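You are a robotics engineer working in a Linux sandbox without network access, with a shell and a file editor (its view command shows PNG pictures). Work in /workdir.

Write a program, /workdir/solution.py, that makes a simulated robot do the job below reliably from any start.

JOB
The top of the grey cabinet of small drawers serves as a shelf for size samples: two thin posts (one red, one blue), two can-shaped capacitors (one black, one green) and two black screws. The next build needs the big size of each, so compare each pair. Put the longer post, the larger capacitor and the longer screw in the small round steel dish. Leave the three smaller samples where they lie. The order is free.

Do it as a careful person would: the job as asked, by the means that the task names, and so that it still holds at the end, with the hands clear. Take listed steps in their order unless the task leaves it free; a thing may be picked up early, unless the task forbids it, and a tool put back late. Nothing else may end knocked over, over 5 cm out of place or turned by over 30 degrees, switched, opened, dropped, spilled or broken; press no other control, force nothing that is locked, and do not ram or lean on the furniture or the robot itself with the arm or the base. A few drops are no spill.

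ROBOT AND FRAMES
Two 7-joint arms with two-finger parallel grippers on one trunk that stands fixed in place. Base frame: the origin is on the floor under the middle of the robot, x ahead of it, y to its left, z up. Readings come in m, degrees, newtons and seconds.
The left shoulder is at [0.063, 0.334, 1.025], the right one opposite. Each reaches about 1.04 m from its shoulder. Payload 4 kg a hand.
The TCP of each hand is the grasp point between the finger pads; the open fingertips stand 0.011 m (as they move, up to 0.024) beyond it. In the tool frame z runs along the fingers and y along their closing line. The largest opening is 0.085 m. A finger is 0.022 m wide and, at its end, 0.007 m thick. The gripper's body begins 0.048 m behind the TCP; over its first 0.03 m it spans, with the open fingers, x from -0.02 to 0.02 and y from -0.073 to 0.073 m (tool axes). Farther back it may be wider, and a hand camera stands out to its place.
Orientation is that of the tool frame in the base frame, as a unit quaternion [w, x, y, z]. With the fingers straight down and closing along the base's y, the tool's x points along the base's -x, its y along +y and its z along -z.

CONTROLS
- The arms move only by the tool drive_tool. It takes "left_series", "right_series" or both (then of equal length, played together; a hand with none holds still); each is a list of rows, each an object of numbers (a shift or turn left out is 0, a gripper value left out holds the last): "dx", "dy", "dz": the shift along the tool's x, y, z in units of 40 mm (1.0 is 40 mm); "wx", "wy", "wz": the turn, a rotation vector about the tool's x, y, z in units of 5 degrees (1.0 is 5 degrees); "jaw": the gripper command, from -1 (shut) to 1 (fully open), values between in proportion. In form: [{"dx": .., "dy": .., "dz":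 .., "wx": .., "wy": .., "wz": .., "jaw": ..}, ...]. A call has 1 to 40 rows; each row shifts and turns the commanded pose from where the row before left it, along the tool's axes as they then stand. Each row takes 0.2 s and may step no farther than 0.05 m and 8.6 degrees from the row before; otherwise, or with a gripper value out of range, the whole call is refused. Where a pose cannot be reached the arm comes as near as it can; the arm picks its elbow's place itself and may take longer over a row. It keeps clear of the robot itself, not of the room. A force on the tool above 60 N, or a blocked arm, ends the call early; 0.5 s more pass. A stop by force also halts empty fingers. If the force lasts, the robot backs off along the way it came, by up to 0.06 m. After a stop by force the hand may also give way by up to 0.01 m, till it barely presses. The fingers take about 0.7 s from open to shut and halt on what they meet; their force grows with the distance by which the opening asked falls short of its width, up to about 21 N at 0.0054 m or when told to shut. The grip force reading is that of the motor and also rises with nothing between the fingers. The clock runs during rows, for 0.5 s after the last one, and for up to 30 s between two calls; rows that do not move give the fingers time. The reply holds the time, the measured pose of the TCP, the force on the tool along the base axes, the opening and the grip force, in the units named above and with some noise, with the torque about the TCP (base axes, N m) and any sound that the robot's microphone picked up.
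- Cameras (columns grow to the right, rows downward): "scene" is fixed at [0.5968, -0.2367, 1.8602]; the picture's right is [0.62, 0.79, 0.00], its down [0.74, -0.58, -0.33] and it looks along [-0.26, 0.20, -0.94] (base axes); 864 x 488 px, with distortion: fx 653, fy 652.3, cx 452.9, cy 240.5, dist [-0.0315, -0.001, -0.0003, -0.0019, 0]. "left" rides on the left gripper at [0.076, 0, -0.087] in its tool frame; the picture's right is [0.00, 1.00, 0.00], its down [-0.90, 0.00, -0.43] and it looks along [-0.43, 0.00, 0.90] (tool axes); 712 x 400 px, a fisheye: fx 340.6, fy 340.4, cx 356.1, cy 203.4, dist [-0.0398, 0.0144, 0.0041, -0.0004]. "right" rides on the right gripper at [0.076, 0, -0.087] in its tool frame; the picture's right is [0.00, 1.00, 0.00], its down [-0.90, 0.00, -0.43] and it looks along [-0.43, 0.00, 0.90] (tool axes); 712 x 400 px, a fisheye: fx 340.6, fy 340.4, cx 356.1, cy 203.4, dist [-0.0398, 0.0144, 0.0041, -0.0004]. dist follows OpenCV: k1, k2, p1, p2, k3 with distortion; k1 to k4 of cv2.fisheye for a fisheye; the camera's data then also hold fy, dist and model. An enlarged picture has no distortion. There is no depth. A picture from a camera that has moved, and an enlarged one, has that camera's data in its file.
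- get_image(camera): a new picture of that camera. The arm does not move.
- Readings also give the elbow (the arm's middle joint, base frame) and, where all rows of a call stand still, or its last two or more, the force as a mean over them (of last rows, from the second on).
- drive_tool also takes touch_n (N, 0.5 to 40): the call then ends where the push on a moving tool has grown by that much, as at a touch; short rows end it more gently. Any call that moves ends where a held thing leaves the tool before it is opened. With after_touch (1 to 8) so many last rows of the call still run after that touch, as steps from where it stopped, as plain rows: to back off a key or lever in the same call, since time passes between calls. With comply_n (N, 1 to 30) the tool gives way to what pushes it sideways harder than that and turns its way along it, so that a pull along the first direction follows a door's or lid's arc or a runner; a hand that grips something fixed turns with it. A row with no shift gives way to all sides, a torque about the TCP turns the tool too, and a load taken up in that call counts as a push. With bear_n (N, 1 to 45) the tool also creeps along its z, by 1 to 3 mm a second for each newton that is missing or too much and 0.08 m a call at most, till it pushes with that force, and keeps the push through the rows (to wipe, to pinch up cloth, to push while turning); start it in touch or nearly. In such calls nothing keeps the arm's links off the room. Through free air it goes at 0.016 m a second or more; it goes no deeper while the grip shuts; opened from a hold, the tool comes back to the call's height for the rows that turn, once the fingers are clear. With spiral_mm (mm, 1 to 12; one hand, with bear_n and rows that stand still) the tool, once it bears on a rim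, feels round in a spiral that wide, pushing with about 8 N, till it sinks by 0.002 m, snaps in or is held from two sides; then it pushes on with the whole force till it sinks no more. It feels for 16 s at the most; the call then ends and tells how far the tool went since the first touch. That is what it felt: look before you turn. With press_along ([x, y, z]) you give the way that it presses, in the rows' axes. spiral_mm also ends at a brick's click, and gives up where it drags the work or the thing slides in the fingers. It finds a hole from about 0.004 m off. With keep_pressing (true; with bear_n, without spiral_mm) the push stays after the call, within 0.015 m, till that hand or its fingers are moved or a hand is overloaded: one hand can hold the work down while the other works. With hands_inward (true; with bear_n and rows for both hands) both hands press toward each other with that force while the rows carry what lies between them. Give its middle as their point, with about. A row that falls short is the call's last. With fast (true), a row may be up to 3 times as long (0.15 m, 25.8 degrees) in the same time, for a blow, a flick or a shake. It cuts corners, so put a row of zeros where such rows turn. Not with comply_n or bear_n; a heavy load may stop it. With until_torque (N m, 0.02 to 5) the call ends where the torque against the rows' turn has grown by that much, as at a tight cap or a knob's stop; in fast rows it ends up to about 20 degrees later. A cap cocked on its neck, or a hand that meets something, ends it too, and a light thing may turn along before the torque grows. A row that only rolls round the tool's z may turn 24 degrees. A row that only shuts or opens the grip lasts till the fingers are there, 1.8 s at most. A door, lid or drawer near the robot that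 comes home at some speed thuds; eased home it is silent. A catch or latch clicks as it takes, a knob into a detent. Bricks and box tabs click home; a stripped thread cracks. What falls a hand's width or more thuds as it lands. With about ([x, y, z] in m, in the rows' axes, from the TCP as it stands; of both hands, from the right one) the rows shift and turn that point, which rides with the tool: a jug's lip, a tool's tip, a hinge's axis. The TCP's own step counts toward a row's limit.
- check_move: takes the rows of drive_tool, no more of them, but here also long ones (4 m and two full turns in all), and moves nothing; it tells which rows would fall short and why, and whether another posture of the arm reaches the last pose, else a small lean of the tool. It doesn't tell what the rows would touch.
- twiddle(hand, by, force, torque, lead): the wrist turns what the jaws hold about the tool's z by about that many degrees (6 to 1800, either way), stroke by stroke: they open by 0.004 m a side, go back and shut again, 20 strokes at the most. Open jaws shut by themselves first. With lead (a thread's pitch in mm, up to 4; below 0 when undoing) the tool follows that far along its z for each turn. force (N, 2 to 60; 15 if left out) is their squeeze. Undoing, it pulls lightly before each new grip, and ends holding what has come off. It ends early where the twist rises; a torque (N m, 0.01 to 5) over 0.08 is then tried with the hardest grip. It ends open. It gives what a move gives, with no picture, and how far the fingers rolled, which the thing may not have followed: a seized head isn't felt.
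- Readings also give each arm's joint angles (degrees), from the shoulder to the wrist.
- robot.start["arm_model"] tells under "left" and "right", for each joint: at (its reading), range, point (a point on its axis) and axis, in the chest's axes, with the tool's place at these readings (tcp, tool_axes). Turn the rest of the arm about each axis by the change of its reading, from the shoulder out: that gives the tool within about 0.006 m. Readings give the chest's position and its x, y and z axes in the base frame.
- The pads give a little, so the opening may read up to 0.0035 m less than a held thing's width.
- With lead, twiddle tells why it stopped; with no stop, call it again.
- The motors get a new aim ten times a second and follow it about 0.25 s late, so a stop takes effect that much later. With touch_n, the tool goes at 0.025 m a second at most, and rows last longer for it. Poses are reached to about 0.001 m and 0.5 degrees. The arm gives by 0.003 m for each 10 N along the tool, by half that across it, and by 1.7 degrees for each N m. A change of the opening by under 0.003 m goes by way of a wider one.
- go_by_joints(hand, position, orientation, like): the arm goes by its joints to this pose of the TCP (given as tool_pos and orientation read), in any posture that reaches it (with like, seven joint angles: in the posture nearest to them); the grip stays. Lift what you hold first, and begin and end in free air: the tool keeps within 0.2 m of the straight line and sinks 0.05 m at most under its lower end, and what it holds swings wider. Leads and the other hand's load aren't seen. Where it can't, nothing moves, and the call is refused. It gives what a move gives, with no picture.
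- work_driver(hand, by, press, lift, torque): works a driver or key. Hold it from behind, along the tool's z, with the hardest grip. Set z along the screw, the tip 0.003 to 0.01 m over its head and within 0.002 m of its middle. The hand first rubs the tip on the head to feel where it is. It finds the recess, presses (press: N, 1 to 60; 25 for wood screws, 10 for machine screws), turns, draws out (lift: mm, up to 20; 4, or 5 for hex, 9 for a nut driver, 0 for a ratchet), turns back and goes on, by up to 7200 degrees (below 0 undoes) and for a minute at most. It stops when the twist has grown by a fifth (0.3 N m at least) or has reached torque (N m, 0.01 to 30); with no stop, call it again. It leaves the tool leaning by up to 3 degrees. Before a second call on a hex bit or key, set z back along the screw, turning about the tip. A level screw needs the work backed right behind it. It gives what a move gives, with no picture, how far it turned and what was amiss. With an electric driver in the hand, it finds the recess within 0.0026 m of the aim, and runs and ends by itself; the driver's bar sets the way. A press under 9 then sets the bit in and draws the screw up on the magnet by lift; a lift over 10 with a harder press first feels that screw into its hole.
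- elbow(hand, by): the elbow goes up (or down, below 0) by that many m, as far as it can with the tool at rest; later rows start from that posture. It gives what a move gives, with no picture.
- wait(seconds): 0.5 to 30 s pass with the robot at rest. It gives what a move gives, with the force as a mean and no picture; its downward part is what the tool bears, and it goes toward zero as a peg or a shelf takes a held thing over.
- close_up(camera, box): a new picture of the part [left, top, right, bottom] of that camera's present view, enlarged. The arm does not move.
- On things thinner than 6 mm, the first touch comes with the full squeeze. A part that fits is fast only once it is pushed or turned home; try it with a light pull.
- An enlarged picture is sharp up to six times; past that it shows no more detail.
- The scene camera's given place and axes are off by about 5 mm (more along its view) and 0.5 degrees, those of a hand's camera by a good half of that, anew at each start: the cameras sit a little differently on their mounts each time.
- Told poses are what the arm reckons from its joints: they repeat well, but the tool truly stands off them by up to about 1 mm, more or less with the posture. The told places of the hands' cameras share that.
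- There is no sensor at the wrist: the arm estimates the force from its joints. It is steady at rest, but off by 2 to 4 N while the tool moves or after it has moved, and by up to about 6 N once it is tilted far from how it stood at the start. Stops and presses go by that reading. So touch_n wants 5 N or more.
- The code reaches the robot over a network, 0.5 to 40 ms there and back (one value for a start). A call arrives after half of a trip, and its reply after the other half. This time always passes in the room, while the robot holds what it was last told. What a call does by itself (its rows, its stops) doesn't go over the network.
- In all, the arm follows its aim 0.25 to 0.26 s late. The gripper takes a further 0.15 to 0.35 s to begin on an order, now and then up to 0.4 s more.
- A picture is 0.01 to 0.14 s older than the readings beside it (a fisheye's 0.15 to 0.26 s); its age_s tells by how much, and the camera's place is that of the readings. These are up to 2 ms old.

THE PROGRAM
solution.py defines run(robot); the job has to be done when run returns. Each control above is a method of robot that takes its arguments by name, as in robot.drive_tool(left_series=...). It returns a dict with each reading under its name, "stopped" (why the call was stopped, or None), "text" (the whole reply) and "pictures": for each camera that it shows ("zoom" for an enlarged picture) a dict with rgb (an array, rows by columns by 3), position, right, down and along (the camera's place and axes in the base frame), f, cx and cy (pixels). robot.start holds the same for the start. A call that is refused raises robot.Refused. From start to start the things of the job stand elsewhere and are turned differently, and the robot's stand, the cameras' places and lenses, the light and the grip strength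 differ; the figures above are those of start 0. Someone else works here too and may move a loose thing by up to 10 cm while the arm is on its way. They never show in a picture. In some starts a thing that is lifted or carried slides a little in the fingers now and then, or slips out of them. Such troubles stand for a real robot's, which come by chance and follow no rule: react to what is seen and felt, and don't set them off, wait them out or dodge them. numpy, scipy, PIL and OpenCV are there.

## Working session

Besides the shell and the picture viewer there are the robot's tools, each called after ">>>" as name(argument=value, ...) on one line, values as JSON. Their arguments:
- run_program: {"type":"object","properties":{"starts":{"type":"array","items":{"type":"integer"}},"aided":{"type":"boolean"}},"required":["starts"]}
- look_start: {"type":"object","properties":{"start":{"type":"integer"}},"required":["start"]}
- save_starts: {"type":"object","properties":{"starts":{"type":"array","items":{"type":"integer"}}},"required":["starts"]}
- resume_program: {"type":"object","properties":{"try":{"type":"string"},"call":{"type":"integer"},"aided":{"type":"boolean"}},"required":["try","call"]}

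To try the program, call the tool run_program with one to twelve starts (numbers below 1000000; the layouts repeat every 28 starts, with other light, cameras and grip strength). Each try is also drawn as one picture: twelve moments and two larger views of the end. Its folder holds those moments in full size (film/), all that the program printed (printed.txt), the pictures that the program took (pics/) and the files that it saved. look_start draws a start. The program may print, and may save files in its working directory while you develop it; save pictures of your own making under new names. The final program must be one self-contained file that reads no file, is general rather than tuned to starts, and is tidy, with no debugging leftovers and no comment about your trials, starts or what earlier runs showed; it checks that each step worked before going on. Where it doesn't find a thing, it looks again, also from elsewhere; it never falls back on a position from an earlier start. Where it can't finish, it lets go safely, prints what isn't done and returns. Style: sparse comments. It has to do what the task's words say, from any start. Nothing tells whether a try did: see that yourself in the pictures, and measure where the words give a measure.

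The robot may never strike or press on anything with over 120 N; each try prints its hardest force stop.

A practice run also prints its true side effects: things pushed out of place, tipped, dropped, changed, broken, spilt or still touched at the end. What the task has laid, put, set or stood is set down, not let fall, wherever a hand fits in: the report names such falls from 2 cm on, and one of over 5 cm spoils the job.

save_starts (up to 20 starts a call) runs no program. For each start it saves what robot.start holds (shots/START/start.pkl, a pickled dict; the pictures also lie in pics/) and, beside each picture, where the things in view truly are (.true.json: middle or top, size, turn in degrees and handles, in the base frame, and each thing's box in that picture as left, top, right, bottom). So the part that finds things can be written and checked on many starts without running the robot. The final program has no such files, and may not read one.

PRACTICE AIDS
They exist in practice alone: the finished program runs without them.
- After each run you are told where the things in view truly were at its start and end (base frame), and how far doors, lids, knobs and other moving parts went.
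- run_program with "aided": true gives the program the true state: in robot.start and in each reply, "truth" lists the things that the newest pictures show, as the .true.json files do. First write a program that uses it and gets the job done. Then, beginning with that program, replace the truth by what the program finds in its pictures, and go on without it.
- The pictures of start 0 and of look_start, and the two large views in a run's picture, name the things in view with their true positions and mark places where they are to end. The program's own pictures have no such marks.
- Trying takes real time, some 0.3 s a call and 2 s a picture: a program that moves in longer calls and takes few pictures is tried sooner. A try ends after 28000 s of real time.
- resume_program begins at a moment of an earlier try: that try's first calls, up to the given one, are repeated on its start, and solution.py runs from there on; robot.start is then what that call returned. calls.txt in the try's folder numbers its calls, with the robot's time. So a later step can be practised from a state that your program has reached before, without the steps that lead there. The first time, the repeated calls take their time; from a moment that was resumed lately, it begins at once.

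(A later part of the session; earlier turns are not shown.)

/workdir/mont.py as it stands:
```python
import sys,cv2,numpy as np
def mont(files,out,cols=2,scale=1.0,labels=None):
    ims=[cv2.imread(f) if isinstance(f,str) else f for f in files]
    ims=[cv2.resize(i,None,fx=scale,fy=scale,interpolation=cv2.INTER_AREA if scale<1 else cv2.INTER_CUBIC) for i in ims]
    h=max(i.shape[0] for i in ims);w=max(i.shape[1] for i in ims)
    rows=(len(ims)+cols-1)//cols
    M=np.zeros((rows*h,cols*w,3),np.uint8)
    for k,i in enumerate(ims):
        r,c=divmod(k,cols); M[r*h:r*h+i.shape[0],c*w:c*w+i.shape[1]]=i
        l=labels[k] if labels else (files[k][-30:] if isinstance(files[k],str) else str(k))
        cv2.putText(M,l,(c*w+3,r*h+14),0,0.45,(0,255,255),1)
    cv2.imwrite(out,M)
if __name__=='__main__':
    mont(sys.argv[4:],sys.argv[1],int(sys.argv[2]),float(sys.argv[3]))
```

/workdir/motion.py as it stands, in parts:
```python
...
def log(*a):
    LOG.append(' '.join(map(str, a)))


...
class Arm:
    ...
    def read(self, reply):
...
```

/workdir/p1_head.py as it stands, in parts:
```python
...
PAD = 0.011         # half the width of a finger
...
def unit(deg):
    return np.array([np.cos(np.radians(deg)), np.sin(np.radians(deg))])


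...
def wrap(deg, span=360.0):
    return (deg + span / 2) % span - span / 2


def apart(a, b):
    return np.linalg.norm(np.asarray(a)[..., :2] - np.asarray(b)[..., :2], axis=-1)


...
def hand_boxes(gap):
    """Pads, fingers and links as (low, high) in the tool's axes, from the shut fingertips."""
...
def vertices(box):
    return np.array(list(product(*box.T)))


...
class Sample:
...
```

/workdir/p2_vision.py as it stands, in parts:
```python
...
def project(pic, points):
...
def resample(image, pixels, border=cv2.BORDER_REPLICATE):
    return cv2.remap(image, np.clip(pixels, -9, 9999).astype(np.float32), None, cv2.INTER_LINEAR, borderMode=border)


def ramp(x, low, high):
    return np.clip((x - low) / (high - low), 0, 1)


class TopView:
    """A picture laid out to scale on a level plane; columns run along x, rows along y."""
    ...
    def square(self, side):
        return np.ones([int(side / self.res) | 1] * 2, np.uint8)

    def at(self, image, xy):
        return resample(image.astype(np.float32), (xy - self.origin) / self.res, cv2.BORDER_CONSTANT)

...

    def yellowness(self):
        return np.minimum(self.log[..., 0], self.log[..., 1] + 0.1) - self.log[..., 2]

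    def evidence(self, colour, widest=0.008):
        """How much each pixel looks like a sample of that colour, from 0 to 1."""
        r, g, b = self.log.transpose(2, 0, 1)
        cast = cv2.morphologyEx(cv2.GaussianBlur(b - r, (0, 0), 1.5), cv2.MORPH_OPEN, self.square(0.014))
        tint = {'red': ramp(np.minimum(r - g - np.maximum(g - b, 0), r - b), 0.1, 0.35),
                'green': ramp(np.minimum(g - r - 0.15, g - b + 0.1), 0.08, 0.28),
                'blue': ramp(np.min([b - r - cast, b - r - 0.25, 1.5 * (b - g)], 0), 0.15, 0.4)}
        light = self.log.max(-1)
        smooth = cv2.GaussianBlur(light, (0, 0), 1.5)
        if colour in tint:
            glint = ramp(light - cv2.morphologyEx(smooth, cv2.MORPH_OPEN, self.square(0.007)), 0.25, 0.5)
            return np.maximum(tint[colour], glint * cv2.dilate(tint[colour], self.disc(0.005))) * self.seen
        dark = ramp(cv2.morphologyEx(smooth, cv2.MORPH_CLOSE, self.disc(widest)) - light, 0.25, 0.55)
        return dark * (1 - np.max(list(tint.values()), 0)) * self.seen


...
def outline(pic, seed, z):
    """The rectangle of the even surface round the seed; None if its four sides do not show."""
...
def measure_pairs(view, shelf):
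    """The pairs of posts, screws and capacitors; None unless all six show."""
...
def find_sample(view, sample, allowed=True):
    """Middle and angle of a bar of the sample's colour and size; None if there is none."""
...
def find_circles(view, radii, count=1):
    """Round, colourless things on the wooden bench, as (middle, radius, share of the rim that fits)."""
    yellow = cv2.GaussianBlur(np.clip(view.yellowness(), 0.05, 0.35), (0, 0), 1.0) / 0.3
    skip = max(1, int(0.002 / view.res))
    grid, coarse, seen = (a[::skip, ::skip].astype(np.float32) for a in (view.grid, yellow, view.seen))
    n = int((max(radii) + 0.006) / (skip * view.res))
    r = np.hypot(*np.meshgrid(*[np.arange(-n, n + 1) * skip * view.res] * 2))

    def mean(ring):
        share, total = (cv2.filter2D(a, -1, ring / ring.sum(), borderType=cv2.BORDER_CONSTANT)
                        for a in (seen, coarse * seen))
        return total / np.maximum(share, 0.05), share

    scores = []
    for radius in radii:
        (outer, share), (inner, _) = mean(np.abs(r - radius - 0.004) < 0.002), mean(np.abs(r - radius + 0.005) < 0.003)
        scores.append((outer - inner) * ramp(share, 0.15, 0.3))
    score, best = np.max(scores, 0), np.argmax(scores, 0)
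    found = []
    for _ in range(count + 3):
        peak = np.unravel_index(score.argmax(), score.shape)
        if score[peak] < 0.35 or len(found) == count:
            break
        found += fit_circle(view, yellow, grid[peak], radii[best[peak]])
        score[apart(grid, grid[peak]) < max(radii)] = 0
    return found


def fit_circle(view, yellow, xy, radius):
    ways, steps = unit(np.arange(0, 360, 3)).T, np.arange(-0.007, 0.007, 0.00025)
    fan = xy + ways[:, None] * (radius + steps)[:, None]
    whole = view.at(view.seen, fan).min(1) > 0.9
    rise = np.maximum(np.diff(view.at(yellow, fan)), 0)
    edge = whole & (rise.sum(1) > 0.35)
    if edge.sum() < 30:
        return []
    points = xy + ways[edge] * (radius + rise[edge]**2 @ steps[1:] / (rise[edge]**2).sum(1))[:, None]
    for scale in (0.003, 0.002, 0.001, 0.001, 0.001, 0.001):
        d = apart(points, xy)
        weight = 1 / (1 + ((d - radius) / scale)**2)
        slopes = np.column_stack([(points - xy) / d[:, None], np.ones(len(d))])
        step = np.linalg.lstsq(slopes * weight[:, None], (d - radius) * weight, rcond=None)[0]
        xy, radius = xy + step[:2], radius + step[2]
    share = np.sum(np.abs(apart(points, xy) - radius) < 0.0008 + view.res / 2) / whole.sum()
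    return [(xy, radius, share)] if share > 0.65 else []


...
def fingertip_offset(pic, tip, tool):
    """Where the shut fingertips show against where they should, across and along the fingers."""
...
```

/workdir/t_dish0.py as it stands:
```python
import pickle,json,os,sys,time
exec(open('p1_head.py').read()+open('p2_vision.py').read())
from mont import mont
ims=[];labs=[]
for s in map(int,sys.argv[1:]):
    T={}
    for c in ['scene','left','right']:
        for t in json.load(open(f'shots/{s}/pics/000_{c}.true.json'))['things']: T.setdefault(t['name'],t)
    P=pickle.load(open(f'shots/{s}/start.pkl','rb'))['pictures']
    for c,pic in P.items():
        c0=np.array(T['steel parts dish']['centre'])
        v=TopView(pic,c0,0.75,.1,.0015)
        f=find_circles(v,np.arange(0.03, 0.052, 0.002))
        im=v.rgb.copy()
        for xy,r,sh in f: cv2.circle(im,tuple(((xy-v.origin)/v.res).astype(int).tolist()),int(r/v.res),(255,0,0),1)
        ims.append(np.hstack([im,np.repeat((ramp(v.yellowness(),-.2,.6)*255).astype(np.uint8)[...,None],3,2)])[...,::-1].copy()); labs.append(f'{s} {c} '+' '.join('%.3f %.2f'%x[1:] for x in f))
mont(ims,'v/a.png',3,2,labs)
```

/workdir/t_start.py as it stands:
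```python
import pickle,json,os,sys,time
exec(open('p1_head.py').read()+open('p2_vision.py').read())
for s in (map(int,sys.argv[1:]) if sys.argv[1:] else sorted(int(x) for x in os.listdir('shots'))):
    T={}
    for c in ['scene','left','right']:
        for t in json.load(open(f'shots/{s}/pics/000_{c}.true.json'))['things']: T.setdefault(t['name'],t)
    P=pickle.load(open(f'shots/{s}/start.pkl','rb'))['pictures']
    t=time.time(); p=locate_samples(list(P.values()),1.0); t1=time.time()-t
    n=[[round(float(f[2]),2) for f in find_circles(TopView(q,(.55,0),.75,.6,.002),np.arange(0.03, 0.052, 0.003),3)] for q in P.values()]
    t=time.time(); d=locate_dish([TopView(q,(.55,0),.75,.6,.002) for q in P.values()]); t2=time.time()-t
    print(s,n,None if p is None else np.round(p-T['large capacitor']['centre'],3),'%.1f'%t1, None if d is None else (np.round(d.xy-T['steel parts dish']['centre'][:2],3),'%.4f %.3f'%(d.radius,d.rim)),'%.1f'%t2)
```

```bash
cd /workdir && sed -i 's/,.1,.0015)/,.1,.002)/; s/0.052, 0.002/0.052, 0.003/; s/3,2,labs/3,2.5,labs/' t_dish0.py && python3 - <<'EOF'
s=open('t_dish0.py').read()
s=s.replace("        im=v.rgb.copy()","        y=v.yellowness(); r=apart(v.grid,c0); print(s,c,np.round(np.percentile(y[r<.03],[10,50,95]),2),np.round(np.percentile(y[(r>.048)&(r<.055)],[5,50,90]),2))\n        im=v.rgb.copy()")
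open('t_dish0.py','w').write(s)
EOF
python3 t_dish0.py 17 24 25 19 23
```

```text
17 scene [-0.25 -0.19 -0.15] [-0.31  0.34  0.42]
17 right [-0.2  -0.19 -0.1 ] [-0.03  0.04  0.44]
17 left [-0.21 -0.19 -0.14] [-0.22  0.09  0.43]
24 scene [-0.17 -0.13  0.03] [-0.07  0.4   0.45]
24 right [-0.25 -0.18 -0.05] [-0.24 -0.09  0.38]
24 left [-0.16 -0.13  0.01] [0.01 0.39 0.43]
25 scene [-0.25 -0.22 -0.2 ] [-0.04  0.38  0.41]
25 right [-0.2  -0.19  0.13] [-0.1   0.27  0.39]
25 left [-0.23 -0.21 -0.19] [0.   0.12 0.32]
19 scene [-0.21 -0.2  -0.16] [0.38 0.44 0.47]
19 right [-0.16 -0.14 -0.04] [0.11 0.23 0.45]
19 left [-0.19 -0.16 -0.08] [0.08 0.25 0.38]
23 scene [-0.21 -0.11 -0.08] [0.36 0.4  0.43]
23 right [-0.42 -0.24 -0.14] [-0.45 -0.27  0.32]
23 left [-0.25 -0.18 -0.16] [0.05 0.38 0.41]
```

View /workdir/v/a.png

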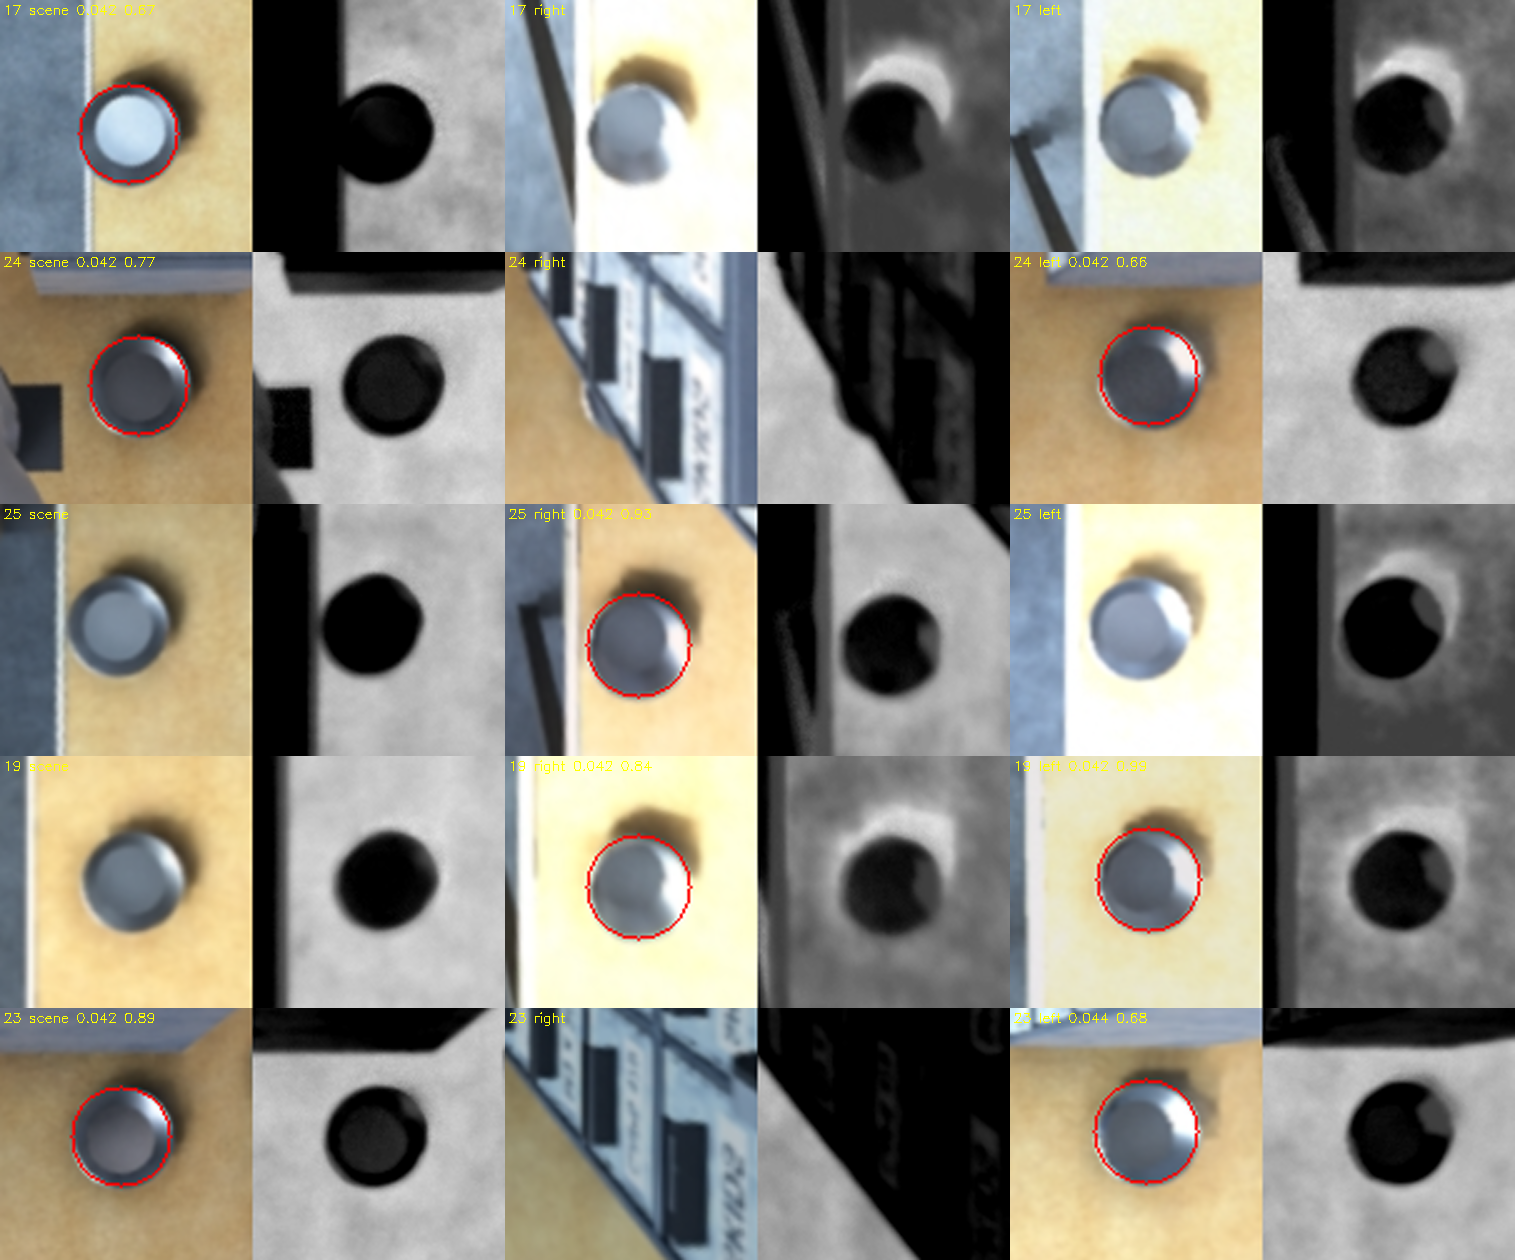

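```bash
cd /workdir && python3 - <<'EOF'
s=open('p2_vision.py').read()
a=s.index("    def yellowness(self"); b=s.index("    def evidence(")
s=s[:a]+'''    def wood(self):
        """How much each pixel looks like the bench, which is yellow or glares white, from 0 to 1."""
        yellow = np.minimum(self.log[..., 0], self.log[..., 1] + 0.1) - self.log[..., 2]
        glare = cv2.morphologyEx(ramp(self.rgb[..., :2].min(-1), 215.0, 240.0), cv2.MORPH_OPEN, self.square(0.02))
        return ramp(cv2.GaussianBlur(yellow + 0.3 * glare, (0, 0), 1.0), -0.05, 0.35)

'''+s[b:]
s=s.replace("    yellow = cv2.GaussianBlur(np.clip(view.yellowness(), 0.05, 0.35), (0, 0), 1.0) / 0.3\n","    wood = view.wood()\n")
s=s.replace("(view.grid, yellow, view.seen)","(view.grid, wood, view.seen)").replace("fit_circle(view, yellow,","fit_circle(view, wood,").replace("view.at(yellow, fan)","view.at(wood, fan)")
s=s.replace("0.0008 + view.res / 2","0.0007 + view.res").replace("share > 0.65","share > 0.6")
open('p2_vision.py','w').write(s)
EOF
python3 t_start.py
```

```text
0 [[0.99], [0.9], [0.95]] [ 0.033  0.014 -0.013] 1.8 (array([ 0.01 , -0.003]), '0.0416 0.742') 2.9
1 [[0.93], [0.85], [0.96]] [-0.007  0.004  0.   ] 1.7 (array([-0.01, -0.  ]), '0.0397 0.770') 3.0
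2 [[1.0, 0.62, 0.62], [0.91], [0.94]] [ 0.008 -0.013 -0.01 ] 1.8 (array([ 0.012, -0.004]), '0.0429 0.730') 2.9
3 [[1.0, 0.86], [1.0, 0.62], [1.0]] [ 0.003  0.038 -0.009] 1.8 (array([0.006, 0.011]), '0.0416 0.737') 3.0
4 [[0.93], [1.0], [0.98]] [-0.005  0.005  0.006] 1.7 (array([-0.007, -0.009]), '0.0382 0.788') 2.9
5 [[1.0, 0.72], [0.97], [0.98]] [-0.004 -0.004  0.002] 1.7 (array([-0.003, -0.012]), '0.0404 0.768') 2.9
6 [[0.94, 1.0, 0.71], [], [1.0]] [-0.001 -0.     0.001] 1.7 (array([-0.001, -0.002]), '0.0393 0.762') 2.9
7 [[1.0, 0.83, 0.89], [0.7], [0.94]] [-0.007  0.037  0.005] 1.7 (array([-0.008, -0.009]), '0.0393 0.783') 2.9
8 [[0.96], [1.0], [1.0, 0.7]] [ 0.009  0.001 -0.007] 1.6 (array([ 0.004, -0.006]), '0.0412 0.768') 3.0
9 [[0.95], [0.72], [1.0]] [-0.     0.044 -0.005] 1.7 (array([0.001, 0.001]), '0.0398 0.762') 2.9
10 [[0.97], [0.62], [1.0]] [-0.003  0.008  0.003] 1.7 (array([-0.007, -0.   ]), '0.0397 0.778') 3.0
11 [[1.0, 0.76, 0.82], [0.87], [1.0, 0.64]] [-0.001  0.001 -0.001] 1.7 (array([0.001, 0.001]), '0.0406 0.766') 2.9
12 [[0.89], [0.93], [1.0]] [ 0.001  0.003 -0.004] 1.6 (array([ 0.001, -0.001]), '0.0407 0.765') 2.9
13 [[0.89, 0.78], [1.0, 0.63], [1.0]] [0.001 0.043 0.   ] 1.6 (array([ 0.002, -0.004]), '0.0396 0.773') 2.0
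14 [[1.0], [0.7, 0.66], [0.92]] [ 0.004  0.01  -0.001] 1.3 (array([0.009, 0.008]), '0.0423 0.747') 2.0
15 [[0.87, 0.86], [0.76], [0.93]] [ 0.003 -0.001 -0.002] 1.2 (array([-0.003, -0.009]), '0.0392 0.781') 2.0
16 [[1.0, 0.69], [0.83, 0.81], [0.93]] [-0.002  0.007  0.006] 1.2 (array([-0.003,  0.001]), '0.0403 0.774') 2.0
17 [[0.72], [0.64], [0.72]] [ 0.033  0.018 -0.007] 1.2 (array([ 0.006, -0.   ]), '0.0407 0.761') 2.0
18 [[0.94], [0.92], [0.9]] [ 0.002  0.086 -0.008] 1.3 (array([-0.   , -0.003]), '0.0407 0.760') 2.0
19 [[0.9, 0.65], [0.86, 0.67], [1.0]] [ 0.032  0.016 -0.007] 1.2 (array([ 0.005, -0.003]), '0.0403 0.761') 2.0
20 [[1.0], [1.0, 0.86], [1.0]] [-0.001  0.001  0.001] 1.3 (array([0.002, 0.001]), '0.0400 0.760') 2.0
21 [[1.0], [0.78], [1.0]] [0.001 0.021 0.004] 1.2 (array([-0.002, -0.003]), '0.0397 0.785') 2.5
22 [[0.92, 0.92, 0.65], [0.72], [1.0]] [ 0.005  0.045 -0.01 ] 1.5 (array([0.008, 0.004]), '0.0416 0.738') 2.0
23 [[0.97], [], [1.0]] [-0.001  0.006  0.   ] 1.3 (array([-0.004,  0.001]), '0.0406 0.775') 2.0
24 [[0.97, 0.64], [0.79], [0.87]] [ 0.004  0.043 -0.001] 1.4 (array([0.011, 0.003]), '0.0408 0.756') 2.8
25 [[0.78, 0.68], [1.0, 0.62], [0.96, 0.65]] [-0.006  0.001  0.008] 1.5 (array([-0.002, -0.005]), '0.0397 0.776') 2.4
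26 [[1.0], [1.0], [1.0]] [ 0.003  0.008 -0.004] 1.7 (array([0.007, 0.008]), '0.0411 0.752') 2.9
27 [[1.0, 0.74], [0.72, 0.68], [1.0]] [ 0.002  0.04  -0.008] 1.7 (array([0.004, 0.001]), '0.0418 0.746') 3.0
```

```bash
cd /workdir && cat >> p2_vision.py <<'EOF'


def free_of_hand(pic, tip, tool, gap):
    free = np.full(pic['rgb'].shape[:2], 255, np.uint8)
    for box in hand_boxes(gap):
        pixels = project(pic, tip + vertices(box + [[-0.001], [0.001]]) @ tool.T)
        cv2.fillConvexPoly(free, cv2.convexHull(np.clip(pixels, -9999, 9999).astype(np.int32)), 0)
    return free
EOF
cat > t_close.py <<'EOF'
import pickle,json,os,sys,time,glob
exec(open('p1_head.py').read()+open('p2_vision.py').read())
from mont import mont
SZ={'long standoff':('blue',.035,.0055),'long screw':('black',.033,.0033),'large capacitor':('green',.022,.012)}
ims=[];labs=[]
def dr(v,im,xy,ang,L):
    a,b=[tuple(((xy+k*L/2*unit(ang)-v.origin)/v.res).round().astype(int).tolist()) for k in(-1,1)]
    cv2.line(im,a,b,(255,255,0),1)
for run in sorted(glob.glob('runs/005*')):
    D=pickle.load(open(run+'/data.pkl','rb')); off={}
    for d in D:
        if d['tag'] in('tips','survey'):
            off[d['side']]=o=fingertip_offset(d['pic'],d['at'][:3],d['axes']); print(run,d['tag'],None if o is None else (o*1e3).round(1))
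    for d in D:
        pic=dict(d['pic']);T=d['truth'];tag=d['tag']
        if off[d['side']] is not None: pic['position']=pic['position']-d['axes']@off[d['side']]
        pic['free']=free_of_hand(pic,d['at'][:3],d['axes'],d['gap'])
        if tag=='survey':
            c0=np.array(T['large capacitor']['centre']); sh=outline(pic,c0,1.05); print(' shelf',(sh.xy-c0[:2]-[.028,-.029]).round(4),sh.half,sh.angle) if sh else print(' NO SHELF')
            v=TopView(pic,sh.xy,1.053,.21,.0004); m=measure_pairs(v,sh)
            tr=np.array([t['centre'][:2] for n,t in T.items() if t['centre'][2]>1.05 and t['centre'][2]<1.06])
            print('  ',m and [(s.colour,round(float(s.length)*1e3,1),round(float(s.width)*1e3,1),round(float(apart(tr,s.xy).min())*1e3,1)) for p in m.values() for s in p])
        k,_,name=tag.partition(' ')
        if k in('hover','down','after') and '-s' in sys.argv:
            c0=np.array(T[name]['centre']); v=TopView(pic,c0,c0[2],.05,.0003); t=time.time()
            f=find_sample(v,Sample(*SZ[name],c0[:2],0))
            print('  ',tag,f and ((1e3*(f[0]-c0[:2])).round(1),round(float(wrap(f[1]-T[name]['yaw'],180)),1)),'%.2f'%(time.time()-t))
        if k in('dishlow','dishin','after') and '-d' in sys.argv:
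            c0=np.array(T['steel parts dish']['centre']); v=TopView(pic,c0,.768,.07,.0005)
            print('  ',tag,[((1e3*(f[0]-c0[:2])).round(1),round(float(f[1]),4),round(float(f[2]),2)) for f in find_circles(v,[.0395])])
        if run.endswith(('t1','t9')) and (name in('','long standoff') or tag=='dishin large capacitor'):
            im=pic['rgb'].copy(); im[pic['free']==0]=im[pic['free']==0]//2+np.array([90,0,0],np.uint8); ims.append(im[...,::-1].copy()); labs.append(tag)
mont(ims,'v/a.png',6,.45,labs)
EOF
python3 t_close.py
```

```text
runs/005_start1 tips [ 0.   3.  -2.2]
runs/005_start1 survey [0.  1.4 4.1]
 shelf [-0.0258  0.0303] [0.009 0.004] 42.5
   None
runs/005_start12 tips [ 0.  -1.4 -5.8]
runs/005_start12 survey [0.  3.2 1. ]
 shelf [-0.0271  0.0295] [0.0075 0.0025] 31.5
   None
runs/005_start2 tips [ 0.   1.8 -1.8]
runs/005_start2 survey [ 0.   0.4 -5. ]
 shelf [-0.0265  0.0294] [0.008 0.002] 32.5
   None
runs/005_start23 tips [ 0.  -0.8 -5.3]
runs/005_start23 survey [ 0.   0.5 -1.5]
 shelf [-0.0256  0.0298] [0.008 0.003] 30.5
   None
runs/005_start3 tips [0.  1.1 0. ]
runs/005_start3 survey [ 0.  -6.2 -4. ]
 shelf [-0.0281  0.0283] [0.008 0.002] 38.0
   None
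runs/005_start9 tips [ 0.   3.1 -3.3]
runs/005_start9 survey [ 0.  -0.1  0.5]
 shelf [-0.0262  0.03  ] [0.0085 0.003 ] 41.5
   None
```

View /workdir/v/a.png

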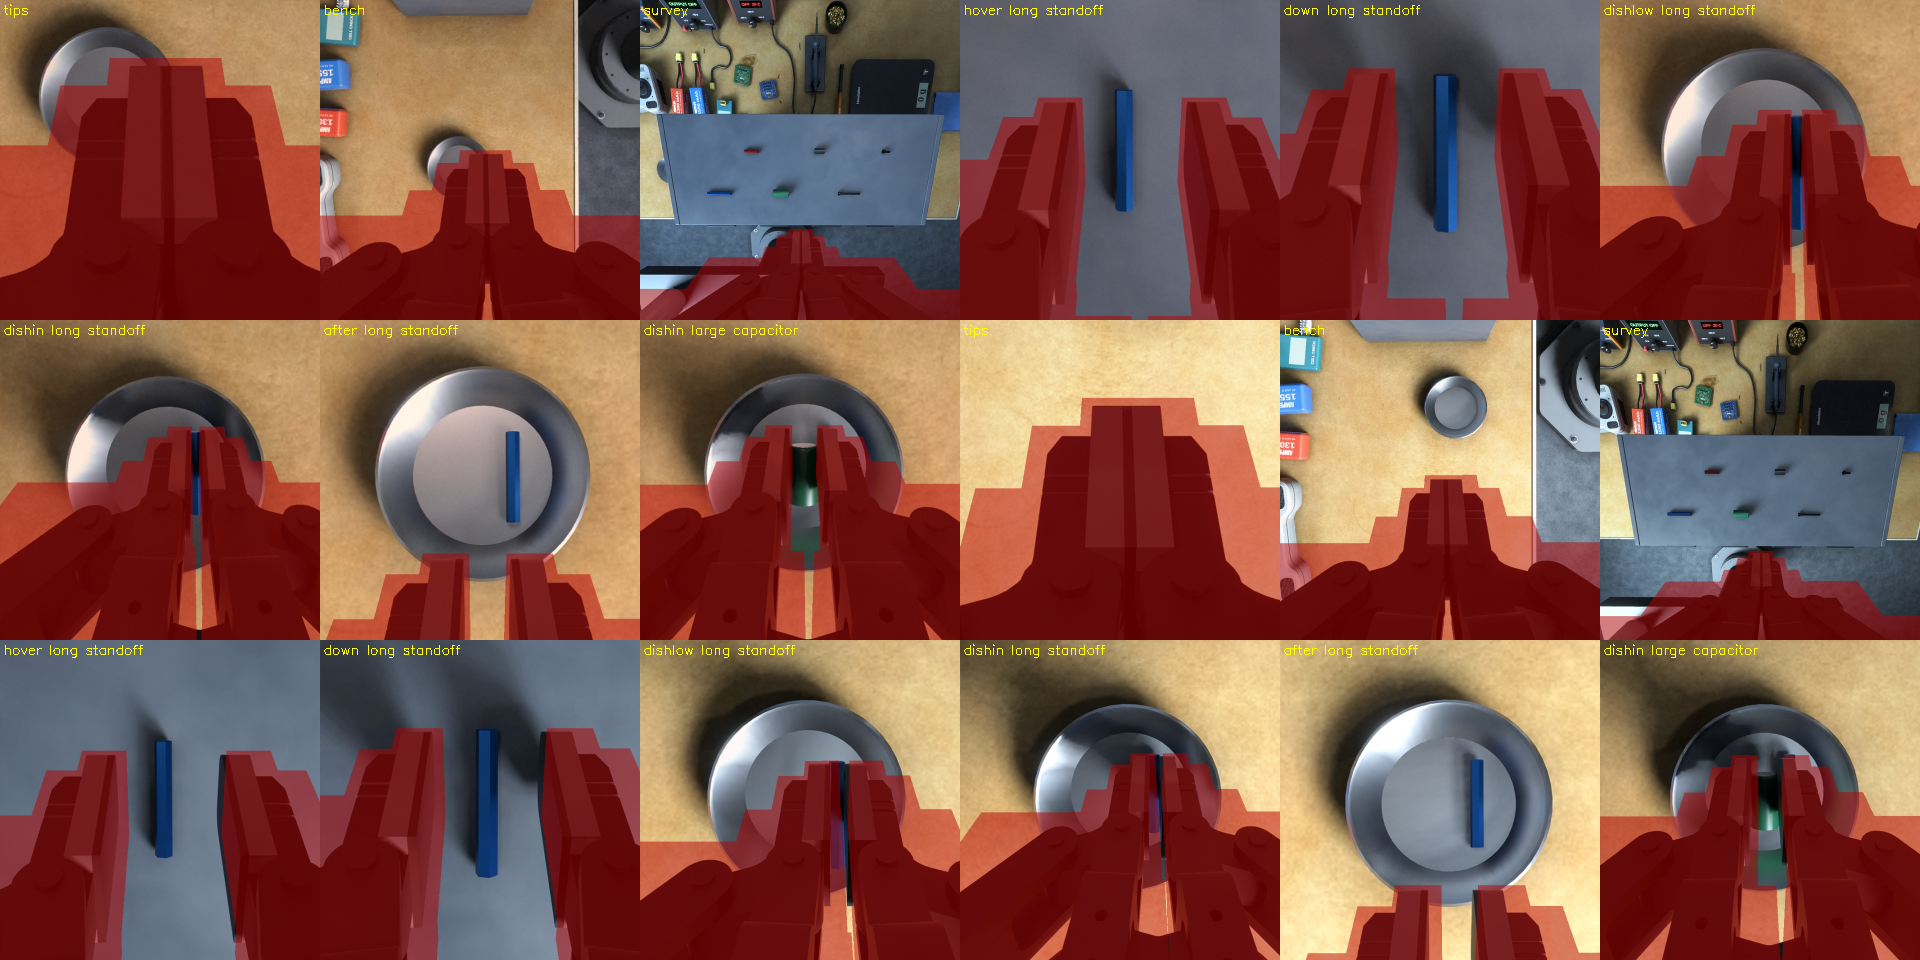

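```bash
cd /workdir && cat > t_cal.py <<'EOF'
import pickle,json,os,sys,time,glob
exec(open('p1_head.py').read()+open('p2_vision.py').read())
from mont import mont
ims=[];labs=[]
for run in sorted(glob.glob('runs/005*')):
    D=pickle.load(open(run+'/data.pkl','rb'))
    for d in D:
        if d['tag'] in('tips','survey'):
            pic,tip,tool=d['pic'],d['at'][:3],d['axes']
            o=fingertip_offset(pic,tip,tool)
            steps=np.arange(-0.022, 0.022, 0.0001)
            face = tip + PAD * tool[:, 0] + steps[None, :, None] * tool[:, 1] + steps[:, None, None] * tool[:, 2]
            im=resample(pic['rgb'],project(pic,face)); im=(255*(im/255)**.6).astype(np.uint8)
            if o is not None:
                c,r=220+int(o[1]*1e4),220+int(o[2]*1e4)
                for k in(-75,0,75): cv2.circle(im,(c+k,r),3,(255,0,0),-1)
            ims.append(im[...,::-1].copy()); labs.append(run[-7:]+d['tag']+' gap %.4f'%d['gap'])
mont(ims,'v/a.png',4,1,labs)
EOF
python3 t_cal.py
```

```text
(no output)
```

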